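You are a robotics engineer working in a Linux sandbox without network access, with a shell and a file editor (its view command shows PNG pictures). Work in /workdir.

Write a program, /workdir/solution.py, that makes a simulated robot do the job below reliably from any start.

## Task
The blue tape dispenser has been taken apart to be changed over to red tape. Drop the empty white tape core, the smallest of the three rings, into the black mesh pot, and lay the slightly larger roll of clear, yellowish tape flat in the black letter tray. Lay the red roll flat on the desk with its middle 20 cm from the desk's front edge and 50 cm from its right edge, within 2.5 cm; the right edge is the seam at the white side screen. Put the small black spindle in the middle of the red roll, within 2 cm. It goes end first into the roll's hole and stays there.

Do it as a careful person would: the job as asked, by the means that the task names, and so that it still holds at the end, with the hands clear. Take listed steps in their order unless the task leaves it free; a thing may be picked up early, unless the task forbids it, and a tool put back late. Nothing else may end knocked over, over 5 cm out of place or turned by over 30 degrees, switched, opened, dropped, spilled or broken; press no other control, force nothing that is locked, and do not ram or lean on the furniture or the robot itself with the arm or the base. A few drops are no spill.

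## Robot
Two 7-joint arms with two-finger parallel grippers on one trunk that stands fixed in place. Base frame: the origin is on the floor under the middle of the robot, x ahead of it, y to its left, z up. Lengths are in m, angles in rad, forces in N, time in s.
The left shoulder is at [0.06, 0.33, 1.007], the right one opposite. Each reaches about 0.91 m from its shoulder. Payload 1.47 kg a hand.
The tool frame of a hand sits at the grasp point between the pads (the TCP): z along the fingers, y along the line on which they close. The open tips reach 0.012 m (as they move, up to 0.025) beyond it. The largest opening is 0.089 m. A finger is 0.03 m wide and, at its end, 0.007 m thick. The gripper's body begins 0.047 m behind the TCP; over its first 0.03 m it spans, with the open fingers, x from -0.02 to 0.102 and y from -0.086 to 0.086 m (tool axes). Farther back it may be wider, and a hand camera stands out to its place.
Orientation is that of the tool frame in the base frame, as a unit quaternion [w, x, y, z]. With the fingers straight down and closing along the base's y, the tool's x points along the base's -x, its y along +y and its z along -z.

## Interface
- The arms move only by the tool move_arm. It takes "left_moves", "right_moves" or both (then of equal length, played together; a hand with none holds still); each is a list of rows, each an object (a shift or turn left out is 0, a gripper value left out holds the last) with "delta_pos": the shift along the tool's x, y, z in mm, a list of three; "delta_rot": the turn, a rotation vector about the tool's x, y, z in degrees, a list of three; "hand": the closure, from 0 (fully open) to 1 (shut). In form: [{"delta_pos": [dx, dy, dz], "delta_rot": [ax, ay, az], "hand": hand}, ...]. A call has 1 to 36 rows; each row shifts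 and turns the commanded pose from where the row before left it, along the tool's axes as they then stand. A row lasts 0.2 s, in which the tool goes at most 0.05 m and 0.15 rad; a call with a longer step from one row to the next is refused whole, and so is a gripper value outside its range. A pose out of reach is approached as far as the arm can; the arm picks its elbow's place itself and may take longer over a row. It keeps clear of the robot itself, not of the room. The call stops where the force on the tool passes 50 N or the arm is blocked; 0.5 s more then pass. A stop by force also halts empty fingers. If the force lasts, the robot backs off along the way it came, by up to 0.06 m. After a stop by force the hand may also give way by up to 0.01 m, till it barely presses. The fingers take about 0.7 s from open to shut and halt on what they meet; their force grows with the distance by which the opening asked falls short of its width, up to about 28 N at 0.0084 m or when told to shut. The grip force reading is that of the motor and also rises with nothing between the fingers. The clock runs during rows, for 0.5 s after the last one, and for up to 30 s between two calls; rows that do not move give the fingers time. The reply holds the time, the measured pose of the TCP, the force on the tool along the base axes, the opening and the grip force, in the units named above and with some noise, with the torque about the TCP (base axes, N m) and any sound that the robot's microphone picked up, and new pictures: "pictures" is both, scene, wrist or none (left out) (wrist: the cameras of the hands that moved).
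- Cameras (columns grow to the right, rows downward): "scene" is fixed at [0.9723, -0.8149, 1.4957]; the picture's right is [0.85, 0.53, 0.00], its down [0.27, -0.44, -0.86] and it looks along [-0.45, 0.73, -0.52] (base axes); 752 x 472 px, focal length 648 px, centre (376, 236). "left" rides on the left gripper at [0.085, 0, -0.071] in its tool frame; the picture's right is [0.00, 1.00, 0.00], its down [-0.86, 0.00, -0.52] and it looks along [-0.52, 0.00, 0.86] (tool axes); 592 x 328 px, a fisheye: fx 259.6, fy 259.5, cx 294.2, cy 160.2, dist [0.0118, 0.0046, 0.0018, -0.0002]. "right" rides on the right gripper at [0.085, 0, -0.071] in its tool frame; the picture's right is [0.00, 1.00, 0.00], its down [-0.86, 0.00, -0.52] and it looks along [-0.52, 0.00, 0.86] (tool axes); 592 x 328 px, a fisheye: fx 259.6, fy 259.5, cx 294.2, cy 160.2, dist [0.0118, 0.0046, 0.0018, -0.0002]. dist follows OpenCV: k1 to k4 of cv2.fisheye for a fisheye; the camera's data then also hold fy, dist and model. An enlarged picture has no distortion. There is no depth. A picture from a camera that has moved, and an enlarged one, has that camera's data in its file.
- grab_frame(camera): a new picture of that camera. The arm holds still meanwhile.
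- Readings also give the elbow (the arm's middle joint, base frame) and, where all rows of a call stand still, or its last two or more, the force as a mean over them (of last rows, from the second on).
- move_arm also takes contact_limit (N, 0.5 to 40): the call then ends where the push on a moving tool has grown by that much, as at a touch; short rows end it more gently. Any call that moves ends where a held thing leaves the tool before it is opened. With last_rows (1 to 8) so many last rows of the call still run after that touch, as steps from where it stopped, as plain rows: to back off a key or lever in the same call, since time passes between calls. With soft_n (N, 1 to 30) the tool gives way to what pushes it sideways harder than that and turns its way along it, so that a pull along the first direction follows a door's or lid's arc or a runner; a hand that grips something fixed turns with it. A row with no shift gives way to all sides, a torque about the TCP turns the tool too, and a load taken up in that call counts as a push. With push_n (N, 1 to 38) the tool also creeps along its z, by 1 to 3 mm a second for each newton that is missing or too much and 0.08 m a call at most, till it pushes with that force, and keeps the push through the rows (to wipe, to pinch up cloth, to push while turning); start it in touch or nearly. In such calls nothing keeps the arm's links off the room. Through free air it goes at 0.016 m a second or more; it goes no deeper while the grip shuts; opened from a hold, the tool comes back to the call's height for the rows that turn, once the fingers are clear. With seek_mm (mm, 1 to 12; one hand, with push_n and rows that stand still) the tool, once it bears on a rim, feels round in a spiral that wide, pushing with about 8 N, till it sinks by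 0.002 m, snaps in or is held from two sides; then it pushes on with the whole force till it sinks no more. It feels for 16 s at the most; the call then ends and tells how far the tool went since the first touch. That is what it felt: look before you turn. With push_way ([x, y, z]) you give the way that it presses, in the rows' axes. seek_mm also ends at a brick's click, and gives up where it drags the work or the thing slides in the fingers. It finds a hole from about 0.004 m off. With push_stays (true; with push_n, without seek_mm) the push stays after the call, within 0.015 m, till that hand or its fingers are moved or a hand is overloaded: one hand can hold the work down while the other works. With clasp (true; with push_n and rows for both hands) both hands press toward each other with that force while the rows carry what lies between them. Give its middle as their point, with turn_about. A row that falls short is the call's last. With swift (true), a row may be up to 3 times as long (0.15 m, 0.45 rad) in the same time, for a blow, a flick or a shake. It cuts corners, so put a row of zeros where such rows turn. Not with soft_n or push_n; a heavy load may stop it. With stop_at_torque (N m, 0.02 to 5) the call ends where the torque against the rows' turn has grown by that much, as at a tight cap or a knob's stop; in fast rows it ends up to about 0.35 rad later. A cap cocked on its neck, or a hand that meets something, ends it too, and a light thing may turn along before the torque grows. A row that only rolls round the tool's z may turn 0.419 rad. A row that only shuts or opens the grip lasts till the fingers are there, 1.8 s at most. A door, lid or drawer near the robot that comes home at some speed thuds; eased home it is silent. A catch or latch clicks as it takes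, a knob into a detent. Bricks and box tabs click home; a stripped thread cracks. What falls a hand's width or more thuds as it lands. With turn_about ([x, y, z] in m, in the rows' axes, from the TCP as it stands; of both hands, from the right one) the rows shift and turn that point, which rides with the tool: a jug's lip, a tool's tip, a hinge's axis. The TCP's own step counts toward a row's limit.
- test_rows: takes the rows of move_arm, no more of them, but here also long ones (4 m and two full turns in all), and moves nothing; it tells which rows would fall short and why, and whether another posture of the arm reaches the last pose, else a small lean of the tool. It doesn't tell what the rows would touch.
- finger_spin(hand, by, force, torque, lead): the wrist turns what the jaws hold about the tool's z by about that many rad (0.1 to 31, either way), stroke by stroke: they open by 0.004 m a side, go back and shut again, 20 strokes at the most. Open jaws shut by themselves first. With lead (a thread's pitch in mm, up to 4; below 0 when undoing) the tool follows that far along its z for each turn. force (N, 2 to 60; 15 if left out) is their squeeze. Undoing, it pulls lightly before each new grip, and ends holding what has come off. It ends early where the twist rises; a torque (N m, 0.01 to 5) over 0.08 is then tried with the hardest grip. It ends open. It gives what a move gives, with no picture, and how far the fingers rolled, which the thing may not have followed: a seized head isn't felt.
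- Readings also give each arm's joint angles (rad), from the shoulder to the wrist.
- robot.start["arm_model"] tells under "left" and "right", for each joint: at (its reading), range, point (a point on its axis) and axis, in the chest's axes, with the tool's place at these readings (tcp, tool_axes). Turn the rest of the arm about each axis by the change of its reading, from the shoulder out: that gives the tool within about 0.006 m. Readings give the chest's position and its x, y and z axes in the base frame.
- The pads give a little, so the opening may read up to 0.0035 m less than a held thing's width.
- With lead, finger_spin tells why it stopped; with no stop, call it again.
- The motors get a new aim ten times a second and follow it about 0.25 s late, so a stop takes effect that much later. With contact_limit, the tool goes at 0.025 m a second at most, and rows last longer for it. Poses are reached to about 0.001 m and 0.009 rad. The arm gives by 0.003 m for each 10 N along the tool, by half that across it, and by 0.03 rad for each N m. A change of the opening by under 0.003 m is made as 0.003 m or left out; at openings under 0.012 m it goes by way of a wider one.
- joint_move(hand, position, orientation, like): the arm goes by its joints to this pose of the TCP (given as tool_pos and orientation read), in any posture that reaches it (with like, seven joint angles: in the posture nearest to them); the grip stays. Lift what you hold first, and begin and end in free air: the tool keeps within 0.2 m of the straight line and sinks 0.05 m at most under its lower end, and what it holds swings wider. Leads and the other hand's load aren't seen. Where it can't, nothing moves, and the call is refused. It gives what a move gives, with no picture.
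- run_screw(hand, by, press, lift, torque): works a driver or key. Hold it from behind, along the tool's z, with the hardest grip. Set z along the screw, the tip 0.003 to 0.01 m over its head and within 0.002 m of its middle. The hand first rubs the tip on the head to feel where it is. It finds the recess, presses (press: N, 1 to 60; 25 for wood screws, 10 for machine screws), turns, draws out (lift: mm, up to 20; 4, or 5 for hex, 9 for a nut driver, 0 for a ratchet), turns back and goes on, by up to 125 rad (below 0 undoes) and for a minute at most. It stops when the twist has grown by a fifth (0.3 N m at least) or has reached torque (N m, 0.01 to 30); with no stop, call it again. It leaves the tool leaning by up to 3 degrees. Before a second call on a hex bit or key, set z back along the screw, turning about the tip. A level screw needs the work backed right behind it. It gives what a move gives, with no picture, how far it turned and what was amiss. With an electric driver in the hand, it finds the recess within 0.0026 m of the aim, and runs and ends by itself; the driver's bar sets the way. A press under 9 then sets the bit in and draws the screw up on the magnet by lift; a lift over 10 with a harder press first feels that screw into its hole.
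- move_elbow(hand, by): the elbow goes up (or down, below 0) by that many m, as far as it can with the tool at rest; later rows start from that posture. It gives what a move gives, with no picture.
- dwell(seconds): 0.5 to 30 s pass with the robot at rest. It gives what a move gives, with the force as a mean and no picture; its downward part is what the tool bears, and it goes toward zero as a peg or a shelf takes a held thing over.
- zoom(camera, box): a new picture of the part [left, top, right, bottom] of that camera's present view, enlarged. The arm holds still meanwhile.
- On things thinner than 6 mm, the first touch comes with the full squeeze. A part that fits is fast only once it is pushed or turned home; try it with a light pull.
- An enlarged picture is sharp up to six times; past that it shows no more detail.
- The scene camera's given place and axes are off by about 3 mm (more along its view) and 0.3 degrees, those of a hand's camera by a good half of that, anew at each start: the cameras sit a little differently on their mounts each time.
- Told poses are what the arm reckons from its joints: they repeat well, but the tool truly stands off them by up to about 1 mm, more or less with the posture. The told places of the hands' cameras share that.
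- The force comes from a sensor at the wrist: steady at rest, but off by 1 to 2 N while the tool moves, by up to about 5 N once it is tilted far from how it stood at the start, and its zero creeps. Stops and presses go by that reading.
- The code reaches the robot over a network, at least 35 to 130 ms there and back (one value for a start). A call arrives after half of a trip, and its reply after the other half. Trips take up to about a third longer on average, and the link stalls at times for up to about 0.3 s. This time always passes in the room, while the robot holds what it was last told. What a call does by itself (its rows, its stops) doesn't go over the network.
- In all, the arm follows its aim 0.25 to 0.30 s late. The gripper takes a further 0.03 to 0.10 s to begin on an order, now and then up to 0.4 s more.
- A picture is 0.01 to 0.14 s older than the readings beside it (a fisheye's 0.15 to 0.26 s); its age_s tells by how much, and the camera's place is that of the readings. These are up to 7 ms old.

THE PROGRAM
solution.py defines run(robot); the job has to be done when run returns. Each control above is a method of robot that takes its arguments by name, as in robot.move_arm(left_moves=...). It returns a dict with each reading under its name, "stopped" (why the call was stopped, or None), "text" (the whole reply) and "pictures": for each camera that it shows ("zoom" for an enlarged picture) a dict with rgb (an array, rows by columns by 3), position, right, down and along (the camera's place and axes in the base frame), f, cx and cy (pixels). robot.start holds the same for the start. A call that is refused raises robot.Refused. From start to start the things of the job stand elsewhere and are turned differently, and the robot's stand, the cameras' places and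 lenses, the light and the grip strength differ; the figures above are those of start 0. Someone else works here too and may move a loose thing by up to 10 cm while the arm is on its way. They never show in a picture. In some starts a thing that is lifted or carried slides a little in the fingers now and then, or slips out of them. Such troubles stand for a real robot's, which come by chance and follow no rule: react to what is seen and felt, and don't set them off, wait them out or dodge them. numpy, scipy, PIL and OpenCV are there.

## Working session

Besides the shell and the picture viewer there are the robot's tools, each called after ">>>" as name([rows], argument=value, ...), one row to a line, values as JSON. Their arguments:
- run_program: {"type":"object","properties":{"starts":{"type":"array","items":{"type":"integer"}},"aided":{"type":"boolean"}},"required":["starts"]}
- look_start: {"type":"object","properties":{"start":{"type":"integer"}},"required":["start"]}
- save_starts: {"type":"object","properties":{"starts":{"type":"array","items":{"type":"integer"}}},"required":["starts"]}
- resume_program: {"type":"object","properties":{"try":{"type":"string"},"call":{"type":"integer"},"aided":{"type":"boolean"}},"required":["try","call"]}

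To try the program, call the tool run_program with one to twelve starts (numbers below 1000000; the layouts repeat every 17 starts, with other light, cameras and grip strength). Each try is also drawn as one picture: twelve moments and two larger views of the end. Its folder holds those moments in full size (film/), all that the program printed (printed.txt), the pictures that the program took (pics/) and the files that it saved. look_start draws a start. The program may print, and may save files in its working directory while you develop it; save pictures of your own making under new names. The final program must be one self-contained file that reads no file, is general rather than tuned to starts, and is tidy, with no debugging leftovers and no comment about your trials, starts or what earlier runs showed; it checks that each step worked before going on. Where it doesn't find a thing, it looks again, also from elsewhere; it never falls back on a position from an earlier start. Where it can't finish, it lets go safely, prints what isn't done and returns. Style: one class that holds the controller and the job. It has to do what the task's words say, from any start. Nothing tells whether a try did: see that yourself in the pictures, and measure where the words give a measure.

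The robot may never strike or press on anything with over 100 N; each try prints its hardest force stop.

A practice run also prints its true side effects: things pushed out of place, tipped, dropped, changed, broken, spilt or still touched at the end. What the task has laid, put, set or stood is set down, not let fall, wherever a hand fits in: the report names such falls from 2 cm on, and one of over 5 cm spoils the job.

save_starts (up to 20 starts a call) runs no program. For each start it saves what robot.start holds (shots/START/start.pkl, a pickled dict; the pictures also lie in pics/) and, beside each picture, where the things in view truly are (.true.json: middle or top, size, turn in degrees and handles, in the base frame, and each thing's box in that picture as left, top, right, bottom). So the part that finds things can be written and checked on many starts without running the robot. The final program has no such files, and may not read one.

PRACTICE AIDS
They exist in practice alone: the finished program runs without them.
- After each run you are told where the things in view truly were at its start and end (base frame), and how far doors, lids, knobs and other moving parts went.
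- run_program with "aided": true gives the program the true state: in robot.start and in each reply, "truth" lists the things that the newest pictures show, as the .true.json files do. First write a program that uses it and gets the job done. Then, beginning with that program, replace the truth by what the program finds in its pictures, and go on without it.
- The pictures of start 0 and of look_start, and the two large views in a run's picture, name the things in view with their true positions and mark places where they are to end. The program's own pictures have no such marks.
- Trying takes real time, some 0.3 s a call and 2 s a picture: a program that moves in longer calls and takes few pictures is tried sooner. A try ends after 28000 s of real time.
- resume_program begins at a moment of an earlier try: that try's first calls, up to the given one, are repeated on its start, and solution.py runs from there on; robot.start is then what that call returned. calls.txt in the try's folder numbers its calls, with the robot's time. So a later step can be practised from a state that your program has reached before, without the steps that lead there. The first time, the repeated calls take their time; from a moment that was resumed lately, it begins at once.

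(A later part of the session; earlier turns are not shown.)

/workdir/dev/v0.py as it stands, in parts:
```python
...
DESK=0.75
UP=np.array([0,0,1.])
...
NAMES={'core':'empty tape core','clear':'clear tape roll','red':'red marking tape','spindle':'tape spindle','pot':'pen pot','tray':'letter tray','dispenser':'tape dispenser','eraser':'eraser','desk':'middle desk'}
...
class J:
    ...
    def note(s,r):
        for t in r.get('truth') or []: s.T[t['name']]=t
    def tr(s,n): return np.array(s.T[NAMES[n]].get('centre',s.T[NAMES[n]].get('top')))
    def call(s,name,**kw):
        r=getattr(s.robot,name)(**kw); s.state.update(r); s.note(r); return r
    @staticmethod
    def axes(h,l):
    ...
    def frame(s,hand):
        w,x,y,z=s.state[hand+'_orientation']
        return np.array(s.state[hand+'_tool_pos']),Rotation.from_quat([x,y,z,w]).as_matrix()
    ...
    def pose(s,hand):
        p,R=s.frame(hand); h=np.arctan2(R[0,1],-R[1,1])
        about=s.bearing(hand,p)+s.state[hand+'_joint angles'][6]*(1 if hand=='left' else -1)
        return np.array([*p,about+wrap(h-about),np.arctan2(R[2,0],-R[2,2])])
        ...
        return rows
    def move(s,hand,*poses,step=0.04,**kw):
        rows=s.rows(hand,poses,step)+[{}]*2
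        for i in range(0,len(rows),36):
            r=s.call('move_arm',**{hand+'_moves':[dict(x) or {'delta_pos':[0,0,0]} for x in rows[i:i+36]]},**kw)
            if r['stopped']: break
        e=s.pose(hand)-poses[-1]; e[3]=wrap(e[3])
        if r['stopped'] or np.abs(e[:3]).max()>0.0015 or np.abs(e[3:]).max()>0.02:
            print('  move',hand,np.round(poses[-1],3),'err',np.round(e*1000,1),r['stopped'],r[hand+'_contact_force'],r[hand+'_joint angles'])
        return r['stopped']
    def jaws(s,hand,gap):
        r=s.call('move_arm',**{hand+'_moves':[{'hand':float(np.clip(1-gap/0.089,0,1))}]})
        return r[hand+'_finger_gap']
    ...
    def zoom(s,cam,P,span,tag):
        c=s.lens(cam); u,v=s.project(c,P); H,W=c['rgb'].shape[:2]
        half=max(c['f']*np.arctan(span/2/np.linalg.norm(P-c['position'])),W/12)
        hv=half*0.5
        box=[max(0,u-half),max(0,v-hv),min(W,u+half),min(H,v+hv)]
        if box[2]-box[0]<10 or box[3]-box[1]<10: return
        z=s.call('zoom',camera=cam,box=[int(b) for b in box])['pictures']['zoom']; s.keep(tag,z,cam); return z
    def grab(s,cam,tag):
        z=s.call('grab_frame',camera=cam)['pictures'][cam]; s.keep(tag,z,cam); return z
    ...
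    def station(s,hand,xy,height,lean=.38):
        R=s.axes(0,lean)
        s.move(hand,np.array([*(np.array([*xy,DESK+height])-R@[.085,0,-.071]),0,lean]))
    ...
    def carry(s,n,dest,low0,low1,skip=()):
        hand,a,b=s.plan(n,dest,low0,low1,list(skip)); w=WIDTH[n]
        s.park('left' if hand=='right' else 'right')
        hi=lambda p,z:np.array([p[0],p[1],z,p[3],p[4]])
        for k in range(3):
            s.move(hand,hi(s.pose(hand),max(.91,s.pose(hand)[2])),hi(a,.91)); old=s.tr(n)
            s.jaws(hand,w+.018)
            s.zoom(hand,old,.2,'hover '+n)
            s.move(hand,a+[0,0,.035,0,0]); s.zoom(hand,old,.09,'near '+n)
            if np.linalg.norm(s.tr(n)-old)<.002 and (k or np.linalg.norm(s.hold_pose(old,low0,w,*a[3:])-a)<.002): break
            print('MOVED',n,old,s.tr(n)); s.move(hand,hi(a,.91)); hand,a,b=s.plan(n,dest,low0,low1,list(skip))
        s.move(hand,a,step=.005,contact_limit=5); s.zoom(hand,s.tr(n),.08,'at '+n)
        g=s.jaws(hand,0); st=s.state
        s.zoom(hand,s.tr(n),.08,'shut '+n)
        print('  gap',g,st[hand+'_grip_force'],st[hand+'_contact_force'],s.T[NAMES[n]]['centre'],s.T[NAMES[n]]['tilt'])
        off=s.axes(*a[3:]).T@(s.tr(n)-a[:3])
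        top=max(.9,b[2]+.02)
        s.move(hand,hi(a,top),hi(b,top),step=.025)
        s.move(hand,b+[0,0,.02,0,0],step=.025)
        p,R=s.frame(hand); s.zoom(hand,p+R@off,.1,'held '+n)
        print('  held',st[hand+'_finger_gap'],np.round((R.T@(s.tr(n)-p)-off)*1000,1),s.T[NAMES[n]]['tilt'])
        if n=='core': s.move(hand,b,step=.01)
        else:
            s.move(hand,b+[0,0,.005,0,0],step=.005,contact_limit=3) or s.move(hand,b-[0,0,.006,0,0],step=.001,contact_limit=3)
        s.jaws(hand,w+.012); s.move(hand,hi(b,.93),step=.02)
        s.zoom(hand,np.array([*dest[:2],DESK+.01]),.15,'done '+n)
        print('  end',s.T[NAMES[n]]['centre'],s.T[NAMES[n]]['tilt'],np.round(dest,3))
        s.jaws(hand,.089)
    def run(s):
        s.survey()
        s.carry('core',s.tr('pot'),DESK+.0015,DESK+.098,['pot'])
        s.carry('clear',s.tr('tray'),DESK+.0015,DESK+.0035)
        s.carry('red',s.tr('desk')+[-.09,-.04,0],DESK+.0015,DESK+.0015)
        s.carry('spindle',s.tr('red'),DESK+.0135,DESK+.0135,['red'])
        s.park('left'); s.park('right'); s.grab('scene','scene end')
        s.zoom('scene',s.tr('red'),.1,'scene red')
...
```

>>> resume_program(try="runs/005_start0", call=98, aided=true)

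```text
start 0: the program ran to its end; ended at 174 s after 21 calls; force stops 0; side effects: none; picture: runs/006_start0/film.png
truly, at the start (base frame, m): empty tape core middle [0.672, -0.045, 0.756], turned -118.0 degrees; pen pot middle [0.558, 0.278, 0.799], turned -166.0 degrees; clear tape roll middle [0.801, -0.072, 0.756], turned -90.0 degrees; letter tray middle [0.6, -0.261, 0.782], turned 177.0 degrees; red marking tape middle [0.426, 0.13, 0.756], turned 118.0 degrees; middle desk top [0.69, 0.08, 0.75], turned -90.0 degrees; tape spindle middle [0.512, 0.033, 0.765], turned 94.0 degrees
truly, at the end (base frame, m): empty tape core middle [0.558, 0.279, 0.76], turned -33.0 degrees; pen pot middle [0.558, 0.278, 0.799], turned -166.0 degrees; clear tape roll middle [0.6, -0.261, 0.76], turned -92.0 degrees; letter tray middle [0.6, -0.261, 0.782], turned 177.0 degrees; red marking tape middle [0.602, 0.038, 0.756], turned 118.0 degrees; middle desk top [0.69, 0.08, 0.75], turned -90.0 degrees; tape spindle middle [0.602, 0.038, 0.765], turned 89.0 degrees; tape dispenser middle [0.812, 0.087, 0.776], turned -90.0 degrees; stapler arm middle [0.531, -0.651, 0.791], turned to -0.0 degrees (shut 0.0, open 9.0); network cable middle [0.961, 0.165, 0.745]; stapler middle [0.53, -0.65, 0.766], turned -20.0 degrees; eraser middle [0.54, 0.48, 0.756], turned -90.0 degrees
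truly, parts that move: stapler arm turns from 0 (shut) to 9 (open) degrees: -0 at the start, -0 to -0 on the way, -0 at the end; front right aerial turns from 0 (shut) to -75 (open) degrees: -16.2 at the start, -16.2 to -16.2 on the way, -16.2 at the end; right aerial turns from 0 (shut) to -75 (open) degrees: -5.1 at the start, -5.1 to -5.1 on the way, -5.1 at the end; left aerial turns from 0 (shut) to -75 (open) degrees: -11.8 at the start, -11.8 to -11.8 on the way, -11.8 at the end; cable flap turns from 0 (shut) to 100 (open) degrees: 27 at the start, 27 to 27 on the way, 27 at the end
[ 0.6002      0.039       0.8085     -0.49528763  0.00240847]
[0.5997, 0.0392, 0.7981] [-0.3, 0.0, 0.0] 0.0237  []
[0.5999, 0.0392, 0.7972] [-0.3, 0.0, 0.1] 0.0237  []
[0.5999, 0.0391, 0.7963] [-0.2, 0.0, -0.1] 0.0237  []
[0.5996, 0.0391, 0.7951] [-0.3, -0.2, 0.0] 0.0237  []
[0.5997, 0.0392, 0.7942] [-0.1, -0.1, 0.1] 0.0237  []
[0.5999, 0.0392, 0.7939] [-0.1, 0.0, 0.2] 0.0237  []
[0.5999, 0.0391, 0.7932] [-0.3, -0.1, 2.1] 0.0237  []
[0.5999, 0.0391, 0.793] [-1.2, 0.4, 3.8] 0.0237  []
[0.6, 0.0391, 0.793] [-1.1, 0.3, 3.8] 0.0237  []
[0.6006, 0.0389, 0.7927] [-1.3, 0.9, 5.1] 0.0237  []
[0.601, 0.0386, 0.7925] [-1.8, 0.8, 6.5] 0.0237  []
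[0.601, 0.0386, 0.7924] [-1.0, 1.0, 7.6] 0.0237  []
[0.601, 0.0385, 0.7919] [-1.6, 1.2, 8.3] 0.0237  []
[0.6013, 0.0386, 0.7913] [-1.5, 1.3, 8.1] 0.0237  []
[0.6012, 0.0386, 0.7906] [-1.5, 1.3, 8.3] 0.0237  []
[0.6012, 0.0385, 0.7887] [-1.5, 1.3, 8.3] 0.0237  []
[0.6012, 0.0385, 0.7882] [-1.7, 1.4, 8.8] 0.0237  []
[0.6013, 0.0384, 0.7882] [-3.0, 1.9, 11.1] 0.0237  []
[0.6017, 0.0382, 0.7883] [-3.2, 1.9, 12.6] 0.0237  []
[0.6005, 0.0394, 0.8205] [-0.2, -0.2, -0.1] 0.0356  []
```

```bash
cd /workdir
sed '$d' dev/v0.py > solution.py; cat >> solution.py <<'E'
def run(robot):
    s=J.__new__(J); s.robot=robot; s.state=dict(robot.start); s.T={}; s.note(robot.start); s.log=[]
    h='left'; p=s.pose(h); p[:2]=[.6003,.0388]; p[4]=0
    for d in [(0,0),(.001,0),(0,.0015),(-.002,0),(0,-.0025),(.003,0),(0,.004)]:
        q=p.copy(); q[:2]+=d; q[2]=.80
        s.move(h,q,step=.01)
        q[2]=.790
        rows=s.rows(h,[q],.001)
        r=s.call('move_arm',left_moves=rows,contact_limit=4)
        print(d,r['left_tool_pos'],r['left_contact_force'],(r['stopped'] or '')[:18])
        if r['left_tool_pos'][2]<.795: p[:2]=q[:2]
        q[2]=.803; s.move(h,q,step=.004)
        s.zoom(h,np.array([*p[:2],.765]),.08,'x'); print('   ',s.tr('red'),s.tr('spindle'),s.T['tape spindle']['tilt'])
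E
```

```text
(no output)
```

>>> resume_program(try="runs/005_start0", call=98, aided=true)

```text
start 0: the program crashed; ended at 152 s after 3 calls; force stops 0; side effects: spindle is still touched; picture: runs/007_start0/film.png
truly, at the start (base frame, m): empty tape core middle [0.672, -0.045, 0.756], turned -118.0 degrees; pen pot middle [0.558, 0.278, 0.799], turned -166.0 degrees; clear tape roll middle [0.801, -0.072, 0.756], turned -90.0 degrees; letter tray middle [0.6, -0.261, 0.782], turned 177.0 degrees; red marking tape middle [0.426, 0.13, 0.756], turned 118.0 degrees; middle desk top [0.69, 0.08, 0.75], turned -90.0 degrees; tape spindle middle [0.512, 0.033, 0.765], turned 94.0 degrees
truly, at the end (base frame, m): empty tape core middle [0.558, 0.279, 0.76], turned -33.0 degrees; pen pot middle [0.558, 0.278, 0.799], turned -166.0 degrees; clear tape roll middle [0.6, -0.261, 0.76], turned -92.0 degrees; letter tray middle [0.6, -0.261, 0.782], turned 177.0 degrees; red marking tape middle [0.6, 0.038, 0.766], turned 118.0 degrees; middle desk top [0.69, 0.08, 0.75], turned -90.0 degrees; tape spindle middle [0.6, 0.038, 0.78], turned 89.0 degrees; tape dispenser middle [0.812, 0.087, 0.776], turned -90.0 degrees; stapler arm middle [0.531, -0.651, 0.791], turned to -0.0 degrees (shut 0.0, open 9.0); network cable middle [0.961, 0.165, 0.745]; stapler middle [0.53, -0.65, 0.766], turned -20.0 degrees; mains plug middle [1.022, 0.025, 0.65], turned -90.0 degrees; eraser middle [0.54, 0.48, 0.756], turned -90.0 degrees
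truly, parts that move: stapler arm turns from 0 (shut) to 9 (open) degrees: -0 at the start, -0 to -0 on the way, -0 at the end
(0, 0) [0.6002, 0.0386, 0.7932] [-0.4, -0.1, 0.6] stopped in row 11 
Traceback (most recent call last):
  File "solution.py", line 207, in run
    s.zoom(h,np.array([*p[:2],.765]),.08,'x'); print('   ',s.tr('red'),s.tr('spindle'),s.T['tape spindle']['tilt'])
    ~~~~~~^^^^^^^^^^^^^^^^^^^^^^^^^^^^^^^^^^^
  File "solution.py", line 77, in zoom
    c=s.lens(cam); u,v=s.project(c,P); H,W=c['rgb'].shape[:2]
  File "solution.py", line 64, in lens
    c=dict(s.robot.start['pictures'][hand])
           ~~~~~~~~~~~~~~~~~~~~~~~~~^^^^^^
KeyError: 'left'
```

```bash
cd /workdir && sed '$d' dev/v0.py > solution.py; cat >> solution.py <<'E'
def run(robot):
    s=J.__new__(J); s.robot=robot; s.state=dict(robot.start); s.T={}; s.note(robot.start); s.log=[]
    h='left'; p=s.pose(h); p[:2]=[.6003,.0388]; p[4]=0
    for d in [(.001,0),(0,.0015),(-.002,0),(0,-.0025),(.003,0),(0,.004)]:
        q=p.copy(); q[:2]+=d; q[2]=.80
        s.move(h,q,step=.01)
        q[2]=.7945
        r=s.call('move_arm',left_moves=s.rows(h,[q],.001)+[{'delta_pos':[0,0,0]}]*2)
        print(d,r['left_tool_pos'],r['left_contact_force'],(r['stopped'] or '')[:18])
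        if r['left_contact_force'][2]>1.5:
            r=s.call('move_arm',left_moves=[{'delta_pos':[0,0,0]}]*5,push_n=5)
            print('  push',r['left_tool_pos'],r['left_contact_force'],(r['stopped'] or '')[:18])
        if r['left_tool_pos'][2]<.795: p[:2]=q[:2]
        q[2]=.803; s.move(h,q,step=.004)
        s.call('grab_frame',camera=h); print('   ',s.tr('red'),s.tr('spindle'),s.T['tape spindle']['tilt'])
E
```

```text
(no output)
```

>>> resume_program(try="runs/005_start0", call=98, aided=true)

```text
start 0: the program ran to its end; ended at 183 s after 27 calls; force stops 0; side effects: spindle is still touched; picture: runs/008_start0/film.png
truly, at the start (base frame, m): empty tape core middle [0.672, -0.045, 0.756], turned -118.0 degrees; pen pot middle [0.558, 0.278, 0.799], turned -166.0 degrees; clear tape roll middle [0.801, -0.072, 0.756], turned -90.0 degrees; letter tray middle [0.6, -0.261, 0.782], turned 177.0 degrees; red marking tape middle [0.426, 0.13, 0.756], turned 118.0 degrees; middle desk top [0.69, 0.08, 0.75], turned -90.0 degrees; tape spindle middle [0.512, 0.033, 0.765], turned 94.0 degrees
truly, at the end (base frame, m): empty tape core middle [0.558, 0.279, 0.76], turned -33.0 degrees; pen pot middle [0.558, 0.278, 0.799], turned -166.0 degrees; clear tape roll middle [0.6, -0.261, 0.76], turned -92.0 degrees; letter tray middle [0.6, -0.261, 0.782], turned 177.0 degrees; red marking tape middle [0.6, 0.039, 0.756], turned 118.0 degrees; middle desk top [0.69, 0.08, 0.75], turned -90.0 degrees; tape spindle middle [0.599, 0.044, 0.777], turned 89.0 degrees; tape dispenser middle [0.812, 0.087, 0.776], turned -90.0 degrees; stapler arm middle [0.531, -0.651, 0.791], turned to -0.0 degrees (shut 0.0, open 9.0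); network cable middle [0.961, 0.165, 0.745]; stapler middle [0.53, -0.65, 0.766], turned -20.0 degrees; eraser middle [0.54, 0.48, 0.756], turned -90.0 degrees; mains plug middle [1.022, 0.025, 0.65], turned -90.0 degrees
truly, parts that move: stapler arm turns from 0 (shut) to 9 (open) degrees: -0 at the start, -0 to -0 on the way, -0 at the end
(0.001, 0) [0.6013, 0.0393, 0.7942] [-0.2, -0.3, -0.1] 
    [0.601 0.039 0.756] [0.601 0.038 0.779] 0
(0, 0.0015) [0.601, 0.0405, 0.7945] [-0.4, -0.2, 0.0] 
    [0.601 0.04  0.756] [0.601 0.04  0.78 ] 0
(-0.002, 0) [0.5994, 0.0396, 0.7945] [-0.3, 0.0, 0.1] 
    [0.6   0.039 0.756] [0.6   0.04  0.779] 1
(0, -0.0025) [0.6004, 0.0379, 0.7958] [-0.8, 0.2, 2.7] 
  push [0.6006, 0.0375, 0.7958] [-0.5, 1.1, 4.5] 
  move left [ 0.599  0.038  0.803 -0.495  0.   ] err [-0.7  0.1 -3.4 -0.  -1.4] None [-0.1, -0.2, 0.0] [0.728, 0.693, -0.288, 1.583, 0.236, 0.902, -0.141]
    [0.599 0.039 0.756] [0.599 0.038 0.776] 0
(0.003, 0) [0.6024, 0.0398, 0.7958] [-0.2, -0.2, 2.4] 
  push [0.6029, 0.0396, 0.7957] [-1.1, 0.3, 4.9] 
  move left [ 0.602  0.04   0.803 -0.495  0.   ] err [-0.3  0.2 -2.3 -0.  -1.4] None [0.2, -0.2, -0.5] [0.717, 0.696, -0.286, 1.573, 0.234, 0.908, -0.147]
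    [0.6   0.039 0.756] [0.602 0.04  0.777] 0
(0, 0.004) [0.5991, 0.0441, 0.7958] [0.1, 0.0, 2.2] 
  push [0.5993, 0.0439, 0.7958] [-1.0, 0.7, 5.5] 
  move left [ 0.599  0.044  0.803 -0.495  0.   ] err [-0.2  0.4 -2.7  2.4  3.4] None [-0.2, 0.0, -0.1] [0.716, 0.679, -0.283, 1.604, 0.236, 0.888, -0.152]
    [0.6   0.039 0.756] [0.599 0.044 0.777] 0
```

```bash
cd /workdir
python3 - <<'E'
s=open('dev/v0.py').read()
s=s.replace("""        for t in r.get('truth') or []: s.T[t['name']]=t
""","""        for t in r.get('truth') or []:
            o=s.T.get(t['name'])
            if o and 'centre' in t and t['name']!=getattr(s,'held',None) and t['name']!='tape end' and np.linalg.norm(np.array(t['centre'])-o['centre'])>.004: print('  !!',t['name'],o['centre'],'->',t['centre'],t.get('tilt'),'t',s.state['t'])
            s.T[t['name']]=t
""")
s=s.replace("""        g=s.jaws(hand,0); st=s.state
""","""        g=s.jaws(hand,0); st=s.state; s.held=NAMES[n]
""")
s=s.replace("""        print('  gap',g,st[hand+'_grip_force'],st[hand+'_contact_force'],s.T[NAMES[n]]['centre'],s.T[NAMES[n]]['tilt'])
""","""        print('  gap',g,st[hand+'_grip_force'],s.T[NAMES[n]]['tilt'],'t',st['t'])
""")
s=s.replace("""        s.move(hand,hi(a,top),hi(b,top),step=.025)
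        s.move(hand,b+[0,0,.02,0,0],step=.025)
""","""        s.move(hand,hi(a,top),hi(b,top),step=.025) or s.move(hand,b+[0,0,.02,0,0],step=.025)
        if s.jaws(hand,0)<w-.006:
            s.call('dwell',seconds=2); s.grab(hand,'lost '+n); s.grab('scene','scene lost'); print('  LOST',n,s.T[NAMES[n]],s.pose(hand)); s.zoom('scene',s.tr(n),.15,'scene lost '+n)
            s.move(hand,hi(s.pose(hand),.95)); s.jaws(hand,.089); s.station(hand,s.tr(n)[:2],.3); s.zoom(hand,s.tr(n),.25,'lost tile '+n)
            if 20<s.T[NAMES[n]]['tilt']<160: return
            return s.carry(n,dest,low0,low1,skip)
""")
s=s.replace("""        else:
            s.move(hand,b+[0,0,.005,0,0],step=.005,contact_limit=3) or s.move(hand,b-[0,0,.006,0,0],step=.001,contact_limit=3)
""","""        else:
            s.move(hand,b+[0,0,.005,0,0],step=.005,contact_limit=3,quiet=1) or s.move(hand,b-[0,0,.006,0,0],step=.001,contact_limit=3,quiet=1)
            z=s.pose(hand)[2]-b[2]
            if n=='spindle': s.call('move_arm',**{hand+'_moves':[{'delta_pos':[0,0,0]}]*10},push_n=14,push_way=(s.frame(hand)[1].T@-UP).tolist())
            print('  down',round(z*1000,1),round((s.pose(hand)[2]-b[2])*1000,1))
""")
s=s.replace("def move(s,hand,*poses,step=0.04,**kw)","def move(s,hand,*poses,step=0.04,quiet=0,**kw)")
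s=s.replace("if r['stopped'] or np.abs(e[:3]).max()>0.0015 or np.abs(e[3:]).max()>0.02:","if not quiet and (r['stopped'] or np.abs(e[:3]).max()>0.004 or np.abs(e[3:]).max()>0.02):")
s=s.replace("s.zoom(hand,np.array([*dest[:2],DESK+.01]),.15,'done '+n)","s.zoom(hand,np.array([*dest[:2],DESK+.01]),.15,'done '+n); s.held=None")
s=s.replace("        s.zoom(hand,s.tr(n),.08,'shut '+n)\n","")
s=s.replace("s.move(hand,a,step=.005,contact_limit=5); s.zoom(hand,s.tr(n),.08,'at '+n)","s.move(hand,a,step=.005,contact_limit=5)")
s=s.replace("        s.carry('core'","        s.zoom('scene',s.tr('desk')+[-.1,0,0],.6,'scene desk')\n        s.carry('core'")
open('dev/v0.py','w').write(s)
E
cp dev/v0.py solution.py
```

```text
(no output)
```

>>> run_program(starts=[1,2,3,4,5,6,7,9], aided=true)

```text
start 1: the program ran to its end; ended at 163 s after 106 calls; force stops 0; side effects: none; picture: runs/009_start1/film.png
truly, at the start (base frame, m): empty tape core middle [0.637, -0.012, 0.756], turned -167.0 degrees; pen pot middle [0.477, 0.254, 0.799], turned 171.0 degrees; clear tape roll middle [0.801, -0.122, 0.756], turned -90.0 degrees; letter tray middle [0.539, -0.343, 0.782], turned 20.0 degrees; red marking tape middle [0.727, 0.137, 0.756], turned -128.0 degrees; middle desk top [0.69, 0.03, 0.75], turned -90.0 degrees; tape spindle middle [0.523, 0.178, 0.765], turned 48.0 degrees; eraser middle [0.54, 0.43, 0.756], turned -90.0 degrees
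truly, at the end (base frame, m): empty tape core middle [0.477, 0.254, 0.76], turned -143.0 degrees; pen pot middle [0.477, 0.254, 0.799], turned 171.0 degrees; clear tape roll middle [0.539, -0.343, 0.76], turned -107.0 degrees; letter tray middle [0.539, -0.343, 0.782], turned 20.0 degrees; red marking tape middle [0.603, -0.012, 0.756], turned -143.0 degrees; middle desk top [0.69, 0.03, 0.75], turned -90.0 degrees; tape spindle middle [0.603, -0.012, 0.765], turned 55.0 degrees; stapler arm middle [0.531, -0.7, 0.791], turned to -0.0 degrees (shut 0.0, open 9.0); eraser middle [0.54, 0.43, 0.756], turned -90.0 degrees; tape end middle [0.517, -0.335, 0.76], slid to 0.0 (shut 0.0, open 0.09); stapler middle [0.53, -0.7, 0.766], turned -20.0 degrees
truly, parts that move: stapler arm turns from 0 (shut) to 9 (open) degrees: -0 at the start, -0 to -0 on the way, -0 at the end; front right aerial turns from 0 (shut) to -75 (open) degrees: -16.2 at the start, -16.2 to -16.2 on the way, -16.2 at the end; wi-fi button slides from 0 (shut) to 2 (open) mm: -0 at the start, -0 to -0 on the way, -0 at the end; pairing button slides from 0 (shut) to 2 (open) mm: -0 at the start, -0 to -0 on the way, -0 at the end; router power button slides from 0 (shut) to 2 (open) mm: -0 at the start, -0 to -0 on the way, -0 at the end; right aerial turns from 0 (shut) to -75 (open) degrees: -5.1 at the start, -5.1 to -5.1 on the way, -5.1 at the end; front left aerial turns from 0 (shut) to 75 (open) degrees: 63.7 at the start, 63.7 to 63.7 on the way, 63.7 at the end; tape end slides from 0 (shut) to 90 (open) mm: 0 at the start, 0 to 0 on the way, 0 at the end
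core left lean 0 clr 0.054 0.082
  gap 0.0343 28.3 0 t 53.7
  held 0.0343 [-0.1  0.2  0.3] 0
  end [0.477, 0.254, 0.76] 0 [0.477 0.254 0.799]
clear right lean 16 clr 0.065 0.048
  gap 0.0425 27.7 0 t 81.0
  held 0.0425 [0.2 0.2 0.7] 0
  down 2.4 2.4
  end [0.539, -0.343, 0.76] 0 [ 0.539 -0.343  0.782]
red left lean 0 clr 0.037 0.064
  gap 0.0464 28.1 0 t 111.6
  held 0.0464 [-0.6 -0.1  0.3] 0
  down 0.0 0.0
  end [0.6, -0.01, 0.756] 0 [ 0.6  -0.01  0.75]
spindle left lean 0 clr 0.019 0.067
  gap 0.0255 27.9 2 t 138.8
  held 0.0255 [ 0.5 -0.8 -0. ] 1
  down 4.0 -1.3
  move left [ 0.6   -0.01   0.93  -0.562  0.   ] err [ -0.3   0.1 -10.6  -1.2 -12.9] None [-0.3, -0.3, -0.5] [0.782, 0.661, -0.332, 1.278, 0.216, 1.25, -0.119]
  end [0.603, -0.012, 0.765] 2 [ 0.6   -0.01   0.756]

start 2: the program ran to its end; ended at 160 s after 106 calls; force stops 0; side effects: none; picture: runs/009_start2/film.png
truly, at the start (base frame, m): empty tape core middle [0.696, -0.011, 0.756], turned 91.0 degrees; pen pot middle [0.598, 0.441, 0.799], turned -67.0 degrees; clear tape roll middle [0.751, -0.072, 0.756], turned -90.0 degrees; letter tray middle [0.458, -0.238, 0.782], turned 4.0 degrees; red marking tape middle [0.558, 0.21, 0.756], turned 141.0 degrees; middle desk top [0.64, 0.08, 0.75], turned -90.0 degrees; tape spindle middle [0.621, 0.103, 0.765], turned -16.0 degrees
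truly, at the end (base frame, m): empty tape core middle [0.599, 0.44, 0.76], turned -173.0 degrees; pen pot middle [0.598, 0.441, 0.799], turned -67.0 degrees; clear tape roll middle [0.457, -0.238, 0.76], turned -103.0 degrees; letter tray middle [0.458, -0.238, 0.782], turned 4.0 degrees; red marking tape middle [0.553, 0.038, 0.756], turned 117.0 degrees; middle desk top [0.64, 0.08, 0.75], turned -90.0 degrees; tape spindle middle [0.553, 0.038, 0.765], turned -37.0 degrees; stapler arm middle [0.481, -0.651, 0.791], turned to -0.0 degrees (shut 0.0, open 9.0); eraser middle [0.49, 0.48, 0.756], turned -90.0 degrees; stapler middle [0.48, -0.65, 0.766], turned -20.0 degrees; highlighter middle [0.64, -0.65, 0.759], turned -10.0 degrees
truly, parts that move: stapler arm turns from 0 (shut) to 9 (open) degrees: -0 at the start, -0 to -0 on the way, -0 at the end; front right aerial turns from 0 (shut) to -75 (open) degrees: -16.2 at the start, -16.2 to -16.2 on the way, -16.2 at the end; pairing button slides from 0 (shut) to 2 (open) mm: -0 at the start, -0 to -0 on the way, -0 at the end; wi-fi button slides from 0 (shut) to 2 (open) mm: -0 at the start, -0 to -0 on the way, -0 at the end; right aerial turns from 0 (shut) to -75 (open) degrees: -5.1 at the start, -5.1 to -5.1 on the way, -5.1 at the end; router power button slides from 0 (shut) to 2 (open) mm: -0 at the start, -0 to -0 on the way, -0 at the end; left aerial turns from 0 (shut) to -75 (open) degrees: -11.8 at the start, -11.8 to -11.8 on the way, -11.8 at the end; cable flap turns from 0 (shut) to 100 (open) degrees: 27 at the start, 27 to 27 on the way, 27 at the end
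core left lean 8 clr 0.035 0.115
  gap 0.0343 25.7 0 t 53.5
  held 0.0343 [ 1.1  0.3 -0.3] 0
  end [0.599, 0.44, 0.76] 0 [0.598 0.441 0.799]
clear right lean 8 clr 0.065 0.05
  gap 0.0425 26.3 0 t 81.6
  held 0.042 [-1.6 -0.3  0.3] 0
  down 2.3 2.3
  end [0.457, -0.238, 0.76] 0 [ 0.458 -0.238  0.782]
red left lean 0 clr 0.069 0.028
  gap 0.0475 26.0 0 t 111.5
  held 0.0463 [ 0.5 -0.2  0.9] 0
  down 0.2 0.2
  end [0.551, 0.039, 0.756] 0 [0.55 0.04 0.75]
spindle left lean 0 clr 0.038 0.041
  gap 0.0245 26.1 1 t 137.2
  held 0.0245 [-1.1 -1.   0.4] 1
  down 4.7 -0.7
  move left [ 0.551  0.039  0.93  -0.71   0.   ] err [-1.6  2.  -9.9 -3.5 -4.9] None [-0.2, 0.0, 0.2] [0.742, 0.382, -0.246, 1.689, 0.105, 1.089, -0.25]
  end [0.553, 0.038, 0.765] 2 [0.551 0.039 0.756]

start 3: the program ran to its end; ended at 158 s after 106 calls; force stops 0; side effects: none; picture: runs/009_start3/film.png
truly, at the start (base frame, m): empty tape core middle [0.728, 0.085, 0.756], turned -21.0 degrees; pen pot middle [0.686, 0.48, 0.799], turned -129.0 degrees; clear tape roll middle [0.801, -0.022, 0.756], turned -90.0 degrees; letter tray middle [0.537, -0.161, 0.782], turned -16.0 degrees; red marking tape middle [0.682, 0.384, 0.756], turned -2.0 degrees; middle desk top [0.69, 0.13, 0.75], turned -90.0 degrees; tape spindle middle [0.497, 0.125, 0.765], turned 119.0 degrees; eraser middle [0.54, 0.53, 0.756], turned -90.0 degrees
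truly, at the end (base frame, m): empty tape core middle [0.685, 0.48, 0.76], turned -14.0 degrees; pen pot middle [0.686, 0.48, 0.799], turned -129.0 degrees; clear tape roll middle [0.538, -0.161, 0.76], turned -103.0 degrees; letter tray middle [0.537, -0.161, 0.782], turned -16.0 degrees; red marking tape middle [0.603, 0.089, 0.756], turned -111.0 degrees; middle desk top [0.69, 0.13, 0.75], turned -90.0 degrees; tape spindle middle [0.603, 0.089, 0.765], turned 110.0 degrees; stapler arm middle [0.531, -0.601, 0.791], turned to -0.0 degrees (shut 0.0, open 9.0); eraser middle [0.54, 0.53, 0.756], turned -90.0 degrees; stapler middle [0.53, -0.6, 0.766], turned -20.0 degrees
truly, parts that move: stapler arm turns from 0 (shut) to 9 (open) degrees: -0 at the start, -0 to -0 on the way, -0 at the end; front right aerial turns from 0 (shut) to -75 (open) degrees: -16.2 at the start, -16.2 to -16.2 on the way, -16.2 at the end; pairing button slides from 0 (shut) to 2 (open) mm: -0 at the start, -0 to -0 on the way, -0 at the end; wi-fi button slides from 0 (shut) to 2 (open) mm: -0 at the start, -0 to -0 on the way, -0 at the end; right aerial turns from 0 (shut) to -75 (open) degrees: -5.1 at the start, -5.1 to -5.1 on the way, -5.1 at the end; router power button slides from 0 (shut) to 2 (open) mm: -0 at the start, -0 to -0 on the way, -0 at the end; tape end slides from 0 (shut) to 90 (open) mm: 0 at the start, 0 to 0 on the way, 0 at the end; cable flap turns from 0 (shut) to 100 (open) degrees: 27 at the start, 27 to 27 on the way, 27 at the end
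core left lean 8 clr 0.027 0.096
  gap 0.0343 27.6 0 t 51.4
  held 0.0343 [-0.1  0.3  0.4] 0
  end [0.685, 0.48, 0.76] 0 [0.686 0.48  0.799]
clear right lean 24 clr 0.02 0.042
  gap 0.0424 27.5 0 t 79.2
  held 0.0424 [ 0.  -0.2  0.6] 0
  down 3.0 3.0
  end [0.538, -0.161, 0.76] 0 [ 0.537 -0.161  0.782]
red left lean 16 clr 0.016 0.038
  gap 0.0475 27.7 0 t 108.3
  held 0.0475 [-0.8  0.2  0.3] 0
  down 0.9 0.9
  end [0.601, 0.09, 0.756] 0 [0.6  0.09 0.75]
spindle left lean 0 clr 0.036 0.033
  gap 0.0235 27.6 0 t 135.2
  held 0.0235 [0.  0.7 0.7] 0
  down 5.1 0.1
  move left [ 0.601  0.09   0.93  -1.116  0.   ] err [-0.8  1.  -8.9 -3.2 -1.7] None [-0.2, 0.0, -0.4] [0.424, 0.445, -0.009, 1.581, 0.003, 1.117, -0.705]
  end [0.603, 0.089, 0.765] 1 [0.601 0.09  0.756]

start 4: the program ran to its end; ended at 159 s after 106 calls; force stops 0; side effects: none; picture: runs/009_start4/film.png
truly, at the start (base frame, m): empty tape core middle [0.654, 0.096, 0.756], turned 98.0 degrees; pen pot middle [0.715, 0.454, 0.799], turned 45.0 degrees; clear tape roll middle [0.801, -0.072, 0.756], turned -90.0 degrees; letter tray middle [0.585, -0.286, 0.782], turned 81.0 degrees; red marking tape middle [0.509, -0.018, 0.756], turned 179.0 degrees; middle desk top [0.69, 0.08, 0.75], turned -90.0 degrees; tape spindle middle [0.47, 0.1, 0.765], turned 17.0 degrees
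truly, at the end (base frame, m): empty tape core middle [0.715, 0.453, 0.76], turned 126.0 degrees; pen pot middle [0.715, 0.454, 0.799], turned 45.0 degrees; clear tape roll middle [0.585, -0.286, 0.76], turned -105.0 degrees; letter tray middle [0.585, -0.286, 0.782], turned 81.0 degrees; red marking tape middle [0.6, 0.039, 0.756], turned -171.0 degrees; middle desk top [0.69, 0.08, 0.75], turned -90.0 degrees; tape spindle middle [0.6, 0.039, 0.765], turned 20.0 degrees; stapler arm middle [0.531, -0.651, 0.791], turned to -0.0 degrees (shut 0.0, open 9.0); eraser middle [0.54, 0.48, 0.756], turned -90.0 degrees; stapler middle [0.53, -0.65, 0.766], turned -20.0 degrees
truly, parts that move: stapler arm turns from 0 (shut) to 9 (open) degrees: -0 at the start, -0 to -0 on the way, -0 at the end; front right aerial turns from 0 (shut) to -75 (open) degrees: -16.2 at the start, -16.2 to -16.2 on the way, -16.2 at the end; pairing button slides from 0 (shut) to 2 (open) mm: -0 at the start, -0 to -0 on the way, -0 at the end; wi-fi button slides from 0 (shut) to 2 (open) mm: -0 at the start, -0 to -0 on the way, -0 at the end; router power button slides from 0 (shut) to 2 (open) mm: -0 at the start, -0 to -0 on the way, -0 at the end; right aerial turns from 0 (shut) to -75 (open) degrees: -5.1 at the start, -5.1 to -5.1 on the way, -5.1 at the end; cable flap turns from 0 (shut) to 100 (open) degrees: 27 at the start, 27 to 27 on the way, 27 at the end; tape end slides from 0 (shut) to 90 (open) mm: 0 at the start, 0 to 0 on the way, -0 at the end
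core left lean 0 clr 0.04 0.167
  gap 0.0346 22.6 0 t 52.0
  held 0.0346 [-0.2  0.7  1.1] 0
  end [0.715, 0.453, 0.76] 0 [0.715 0.454 0.799]
clear right lean 24 clr 0.037 0.041
  gap 0.0425 22.6 0 t 80.2
  held 0.0425 [-0.3 -0.7  1. ] 0
  down 3.0 3.0
  end [0.585, -0.286, 0.76] 0 [ 0.585 -0.286  0.782]
red left lean 0 clr 0.05 0.09
  gap 0.0457 22.9 0 t 110.9
  held 0.0457 [-0.3  1.   0.2] 0
  down 0.7 0.7
  end [0.599, 0.04, 0.756] 0 [0.6  0.04 0.75]
spindle left lean 0 clr 0.093 0.097
  gap 0.0241 23.2 1 t 136.4
  held 0.0241 [-1.  -0.7  0.3] 1
  down 4.9 -0.0
  move left [ 0.599  0.04   0.93  -0.494  0.   ] err [-1.8  0.7 -9.7  7.  -6.8] None [0.0, -0.2, 0.1] [0.606, 0.524, -0.145, 1.466, 0.077, 1.164, -0.04]
  end [0.6, 0.039, 0.765] 1 [0.599 0.04  0.756]

start 5: the program ran to its end; ended at 164 s after 105 calls; force stops 0; side effects: none; picture: runs/009_start5/film.png
truly, at the start (base frame, m): empty tape core middle [0.51, 0.15, 0.756], turned 137.0 degrees; pen pot middle [0.491, 0.25, 0.799], turned 126.0 degrees; clear tape roll middle [0.801, -0.072, 0.756], turned -90.0 degrees; letter tray middle [0.548, -0.308, 0.782], turned 155.0 degrees; red marking tape middle [0.475, -0.014, 0.756], turned 111.0 degrees; middle desk top [0.69, 0.08, 0.75], turned -90.0 degrees; tape spindle middle [0.616, -0.064, 0.765], turned 35.0 degrees
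truly, at the end (base frame, m): empty tape core middle [0.49, 0.25, 0.76], turned 168.0 degrees; pen pot middle [0.491, 0.25, 0.799], turned 126.0 degrees; clear tape roll middle [0.547, -0.308, 0.76], turned -107.0 degrees; letter tray middle [0.548, -0.308, 0.782], turned 155.0 degrees; red marking tape middle [0.601, 0.041, 0.756], turned 114.0 degrees; middle desk top [0.69, 0.08, 0.75], turned -90.0 degrees; tape spindle middle [0.601, 0.041, 0.765], turned 24.0 degrees; stapler arm middle [0.531, -0.651, 0.791], turned to -0.0 degrees (shut 0.0, open 9.0); eraser middle [0.54, 0.48, 0.756], turned -90.0 degrees; stapler middle [0.53, -0.65, 0.766], turned -20.0 degrees
truly, parts that move: stapler arm turns from 0 (shut) to 9 (open) degrees: -0 at the start, -0 to -0 on the way, -0 at the end; front right aerial turns from 0 (shut) to -75 (open) degrees: -16.2 at the start, -16.2 to -16.2 on the way, -16.2 at the end; pairing button slides from 0 (shut) to 2 (open) mm: -0 at the start, -0 to -0 on the way, -0 at the end; wi-fi button slides from 0 (shut) to 2 (open) mm: -0 at the start, -0 to -0 on the way, -0 at the end; router power button slides from 0 (shut) to 2 (open) mm: -0 at the start, -0 to -0 on the way, -0 at the end; right aerial turns from 0 (shut) to -75 (open) degrees: -5.1 at the start, -5.1 to -5.1 on the way, -5.1 at the end; cable flap turns from 0 (shut) to 100 (open) degrees: 27 at the start, 27 to 27 on the way, 27 at the end; tape end slides from 0 (shut) to 90 (open) mm: 0 at the start, 0 to 0 on the way, 0 at the end
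core left lean 0 clr 0.013 0.191
  gap 0.0348 23.0 0 t 52.4
  held 0.0348 [-0.4  0.1  1.2] 0
  end [0.49, 0.25, 0.76] 0 [0.491 0.25  0.799]
clear right lean 24 clr 0.063 0.038
  gap 0.0423 23.0 0 t 78.9
  held 0.0423 [-0.6  0.2 -0.1] 0
  down 2.6 2.6
  end [0.547, -0.308, 0.76] 0 [ 0.548 -0.308  0.782]
red left lean 0 clr 0.036 0.05
  gap 0.0465 22.5 0 t 110.9
  held 0.0459 [ 0.8 -0.2  0.9] 1
  down 0.8 0.8
  end [0.6, 0.04, 0.756] 0 [0.6  0.04 0.75]
spindle right lean 0 clr 0.04 0.083
  gap 0.0237 23.5 1 t 142.0
  held 0.0237 [-0.1  0.4  0.1] 1
  down 7.4 -0.3
  move right [0.6   0.04  0.93  0.601 0.   ] err [-0.9 -0.6 -9.8 -5.9 -3.2] None [0.2, 0.1, -0.1] [1.072, 0.848, -0.82, 1.157, 0.599, 1.372, -0.279]
  end [0.601, 0.041, 0.765] 1 [0.6   0.04  0.756]

start 6: the program ran to its end; ended at 159 s after 106 calls; force stops 0; side effects: none; picture: runs/009_start6/film.png
truly, at the start (base frame, m): empty tape core middle [0.452, -0.001, 0.756], turned -4.0 degrees; pen pot middle [0.751, 0.505, 0.799], turned 15.0 degrees; clear tape roll middle [0.801, -0.072, 0.756], turned -90.0 degrees; letter tray middle [0.567, -0.313, 0.782], turned -80.0 degrees; red marking tape middle [0.704, 0.023, 0.756], turned 103.0 degrees; middle desk top [0.69, 0.08, 0.75], turned -90.0 degrees; tape spindle middle [0.689, 0.127, 0.765], turned -72.0 degrees; eraser middle [0.54, 0.48, 0.756], turned -90.0 degrees
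truly, at the end (base frame, m): empty tape core middle [0.75, 0.505, 0.76], turned 52.0 degrees; pen pot middle [0.751, 0.505, 0.799], turned 15.0 degrees; clear tape roll middle [0.568, -0.313, 0.76], turned -107.0 degrees; letter tray middle [0.567, -0.313, 0.782], turned -80.0 degrees; red marking tape middle [0.603, 0.039, 0.756], turned 89.0 degrees; middle desk top [0.69, 0.08, 0.75], turned -90.0 degrees; tape spindle middle [0.603, 0.039, 0.765], turned -83.0 degrees; stapler arm middle [0.531, -0.651, 0.791], turned to -0.0 degrees (shut 0.0, open 9.0); eraser middle [0.54, 0.48, 0.756], turned -90.0 degrees; stapler middle [0.53, -0.65, 0.766], turned -20.0 degrees
truly, parts that move: stapler arm turns from 0 (shut) to 9 (open) degrees: -0 at the start, -0 to -0 on the way, -0 at the end; front right aerial turns from 0 (shut) to -75 (open) degrees: -16.2 at the start, -16.2 to -16.2 on the way, -16.2 at the end; pairing button slides from 0 (shut) to 2 (open) mm: -0 at the start, -0 to -0 on the way, -0 at the end; wi-fi button slides from 0 (shut) to 2 (open) mm: -0 at the start, -0 to -0 on the way, -0 at the end; router power button slides from 0 (shut) to 2 (open) mm: -0 at the start, -0 to -0 on the way, -0 at the end; right aerial turns from 0 (shut) to -75 (open) degrees: -5.1 at the start, -5.1 to -5.1 on the way, -5.1 at the end; cable flap turns from 0 (shut) to 100 (open) degrees: 27 at the start, 27 to 27 on the way, 27 at the end; tape end slides from 0 (shut) to 90 (open) mm: 0 at the start, 0 to 0 on the way, 0 at the end
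core left lean 8 clr 0.117 0.198
  gap 0.0348 27.5 0 t 51.2
  held 0.0348 [-0.9 -0.4 -0.4] 0
  end [0.75, 0.505, 0.76] 0 [0.751 0.505 0.799]
clear right lean 24 clr 0.041 0.042
  gap 0.0424 27.5 0 t 81.1
  held 0.0424 [-0.4 -0.   1.5] 0
  down 3.4 3.4
  end [0.568, -0.313, 0.76] 0 [ 0.567 -0.313  0.782]
red left lean 8 clr 0.038 0.058
  gap 0.0475 28.1 0 t 111.4
  held 0.0475 [-0.3  0.4 -0.2] 0
  down 0.3 0.3
  end [0.601, 0.04, 0.756] 0 [0.6  0.04 0.75]
spindle left lean 0 clr 0.052 0.096
  gap 0.0243 27.6 0 t 136.5
  held 0.0243 [0.2 0.3 0.8] 0
  down 5.1 0.1
  move left [ 0.601  0.04   0.93  -0.492  0.   ] err [-0.2  1.  -9.1 -2.7  1. ] None [-0.1, 0.0, 0.0] [1.243, 0.878, -1.18, 1.408, 0.813, 1.388, -0.442]
  end [0.603, 0.039, 0.765] 1 [0.601 0.04  0.756]

start 7: the program ran to its end; ended at 169 s after 105 calls; force stops 0; side effects: none; picture: runs/009_start7/film.png
truly, at the start (base frame, m): empty tape core middle [0.503, -0.067, 0.756], turned -167.0 degrees; pen pot middle [0.665, 0.16, 0.799], turned 150.0 degrees; clear tape roll middle [0.801, -0.122, 0.756], turned -90.0 degrees; letter tray middle [0.64, -0.3, 0.782], turned -90.0 degrees; red marking tape middle [0.538, 0.183, 0.756], turned 2.0 degrees; middle desk top [0.69, 0.03, 0.75], turned -90.0 degrees; tape spindle middle [0.738, -0.025, 0.765], turned -133.0 degrees
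truly, at the end (base frame, m): empty tape core middle [0.666, 0.16, 0.76], turned -151.0 degrees; pen pot middle [0.665, 0.16, 0.799], turned 150.0 degrees; clear tape roll middle [0.641, -0.3, 0.76], turned -42.0 degrees; letter tray middle [0.64, -0.3, 0.782], turned -90.0 degrees; red marking tape middle [0.602, -0.009, 0.756], turned 27.0 degrees; middle desk top [0.69, 0.03, 0.75], turned -90.0 degrees; tape spindle middle [0.602, -0.01, 0.765], turned -127.0 degrees; stapler arm middle [0.531, -0.701, 0.791], turned to -0.0 degrees (shut 0.0, open 9.0); eraser middle [0.54, 0.43, 0.756], turned -90.0 degrees; stapler middle [0.53, -0.7, 0.766], turned -20.0 degrees
truly, parts that move: stapler arm turns from 0 (shut) to 9 (open) degrees: -0 at the start, -0 to -0 on the way, -0 at the end; front right aerial turns from 0 (shut) to -75 (open) degrees: -16.2 at the start, -16.2 to -16.2 on the way, -16.2 at the end; wi-fi button slides from 0 (shut) to 2 (open) mm: -0 at the start, -0 to -0 on the way, -0 at the end; pairing button slides from 0 (shut) to 2 (open) mm: -0 at the start, -0 to -0 on the way, -0 at the end; router power button slides from 0 (shut) to 2 (open) mm: -0 at the start, -0 to -0 on the way, -0 at the end; right aerial turns from 0 (shut) to -75 (open) degrees: -5.1 at the start, -5.1 to -5.1 on the way, -5.1 at the end; front left aerial turns from 0 (shut) to 75 (open) degrees: 63.7 at the start, 63.7 to 63.7 on the way, 63.7 at the end; tape end slides from 0 (shut) to 90 (open) mm: 0 at the start, 0 to 0 on the way, 0 at the end
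core left lean 0 clr 0.035 0.123
  gap 0.0344 27.7 0 t 54.7
  held 0.0344 [-0.7  1.2  0.4] 0
  end [0.666, 0.16, 0.76] 0 [0.665 0.16  0.799]
clear right lean 40 clr 0.009 0.041
  gap 0.0419 28.4 0 t 83.2
  held 0.0419 [-0.  -0.1  1.1] 0
  down 2.7 2.7
  end [0.641, -0.3, 0.76] 0 [ 0.64  -0.3    0.782]
red left lean 0 clr 0.029 0.065
  gap 0.0475 27.7 0 t 113.8
  held 0.0475 [ 0.2 -0.2  0.1] 0
  down 0.1 0.1
  end [0.6, -0.011, 0.756] 0 [ 0.6  -0.01  0.75]
spindle right lean 16 clr 0.023 0.079
  gap 0.0256 27.1 1 t 146.9
  held 0.0256 [-0.8 -0.5  1.2] 1
  down 5.9 0.6
  move right [ 0.597 -0.013  0.93   0.534  0.279] err [-1.4 -1.2 -8.2 -0.6 -4.9] None [-0.2, 0.6, 0.2] [-0.033, 0.442, 0.649, 1.777, -0.384, 0.759, 0.246]
  end [0.602, -0.01, 0.765] 2 [ 0.6   -0.011  0.756]

start 9: the program ran to its end; ended at 162 s after 106 calls; force stops 0; side effects: none; picture: runs/009_start9/film.png
truly, at the start (base frame, m): empty tape core middle [0.376, -0.219, 0.756], turned 1.0 degrees; pen pot middle [0.595, 0.237, 0.799], turned -35.0 degrees; clear tape roll middle [0.751, -0.122, 0.756], turned -90.0 degrees; letter tray middle [0.546, -0.333, 0.782], turned 0.0 degrees; red marking tape middle [0.552, 0.134, 0.756], turned -90.0 degrees; middle desk top [0.64, 0.03, 0.75], turned -90.0 degrees; tape spindle middle [0.595, 0.041, 0.765], turned 158.0 degrees
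truly, at the end (base frame, m): empty tape core middle [0.595, 0.238, 0.76], turned 180.0 degrees; pen pot middle [0.595, 0.237, 0.799], turned -35.0 degrees; clear tape roll middle [0.547, -0.333, 0.76], turned -107.0 degrees; letter tray middle [0.546, -0.333, 0.782], turned 0.0 degrees; red marking tape middle [0.552, -0.008, 0.756], turned -74.0 degrees; middle desk top [0.64, 0.03, 0.75], turned -90.0 degrees; tape spindle middle [0.552, -0.008, 0.765], turned 155.0 degrees; eraser middle [0.49, 0.43, 0.756], turned -90.0 degrees; stapler arm middle [0.481, -0.701, 0.791], turned to -0.0 degrees (shut 0.0, open 9.0); stapler middle [0.48, -0.7, 0.766], turned -20.0 degrees
truly, parts that move: stapler arm turns from 0 (shut) to 9 (open) degrees: -0 at the start, -0 to -0 on the way, -0 at the end; front right aerial turns from 0 (shut) to -75 (open) degrees: -16.2 at the start, -16.2 to -16.2 on the way, -16.2 at the end; wi-fi button slides from 0 (shut) to 2 (open) mm: -0 at the start, -0 to -0 on the way, -0 at the end; pairing button slides from 0 (shut) to 2 (open) mm: -0 at the start, -0 to -0 on the way, -0 at the end; router power button slides from 0 (shut) to 2 (open) mm: -0 at the start, -0 to -0 on the way, -0 at the end; right aerial turns from 0 (shut) to -75 (open) degrees: -5.1 at the start, -5.1 to -5.1 on the way, -5.1 at the end; left aerial turns from 0 (shut) to -75 (open) degrees: -11.8 at the start, -11.8 to -11.8 on the way, -11.8 at the end; front left aerial turns from 0 (shut) to 75 (open) degrees: 63.7 at the start, 63.7 to 63.7 on the way, 63.7 at the end
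core left lean 0 clr 0.017 0.103
  gap 0.0348 28.4 0 t 54.8
  held 0.0343 [-0.1 -1.6 -1.7] 0
  end [0.595, 0.238, 0.76] 0 [0.595 0.237 0.799]
clear right lean 8 clr 0.035 0.051
  gap 0.0424 28.0 0 t 84.3
  held 0.0424 [ 0.6  0.1 -0.6] 1
  down 1.8 1.8
  end [0.547, -0.333, 0.76] 0 [ 0.546 -0.333  0.782]
red right lean 0 clr 0.016 0.037
  gap 0.0468 27.4 0 t 113.7
  held 0.046 [-0.   0.6  0.2] 0
  down 0.2 0.2
  end [0.55, -0.01, 0.756] 0 [ 0.55 -0.01  0.75]
spindle right lean 0 clr 0.026 0.082
  gap 0.0239 28.1 0 t 139.3
  held 0.0239 [ 0.3  0.3 -0.4] 0
  down 4.8 -0.7
  move right [ 0.55  -0.01   0.93   0.579  0.   ] err [-1.5 -0.5 -8.6 -2.7 -3.6] None [-0.4, 0.5, -0.2] [1.072, 0.492, -0.609, 1.607, 0.297, 1.141, -0.183]
  end [0.552, -0.008, 0.765] 1 [ 0.55  -0.01   0.756]
```

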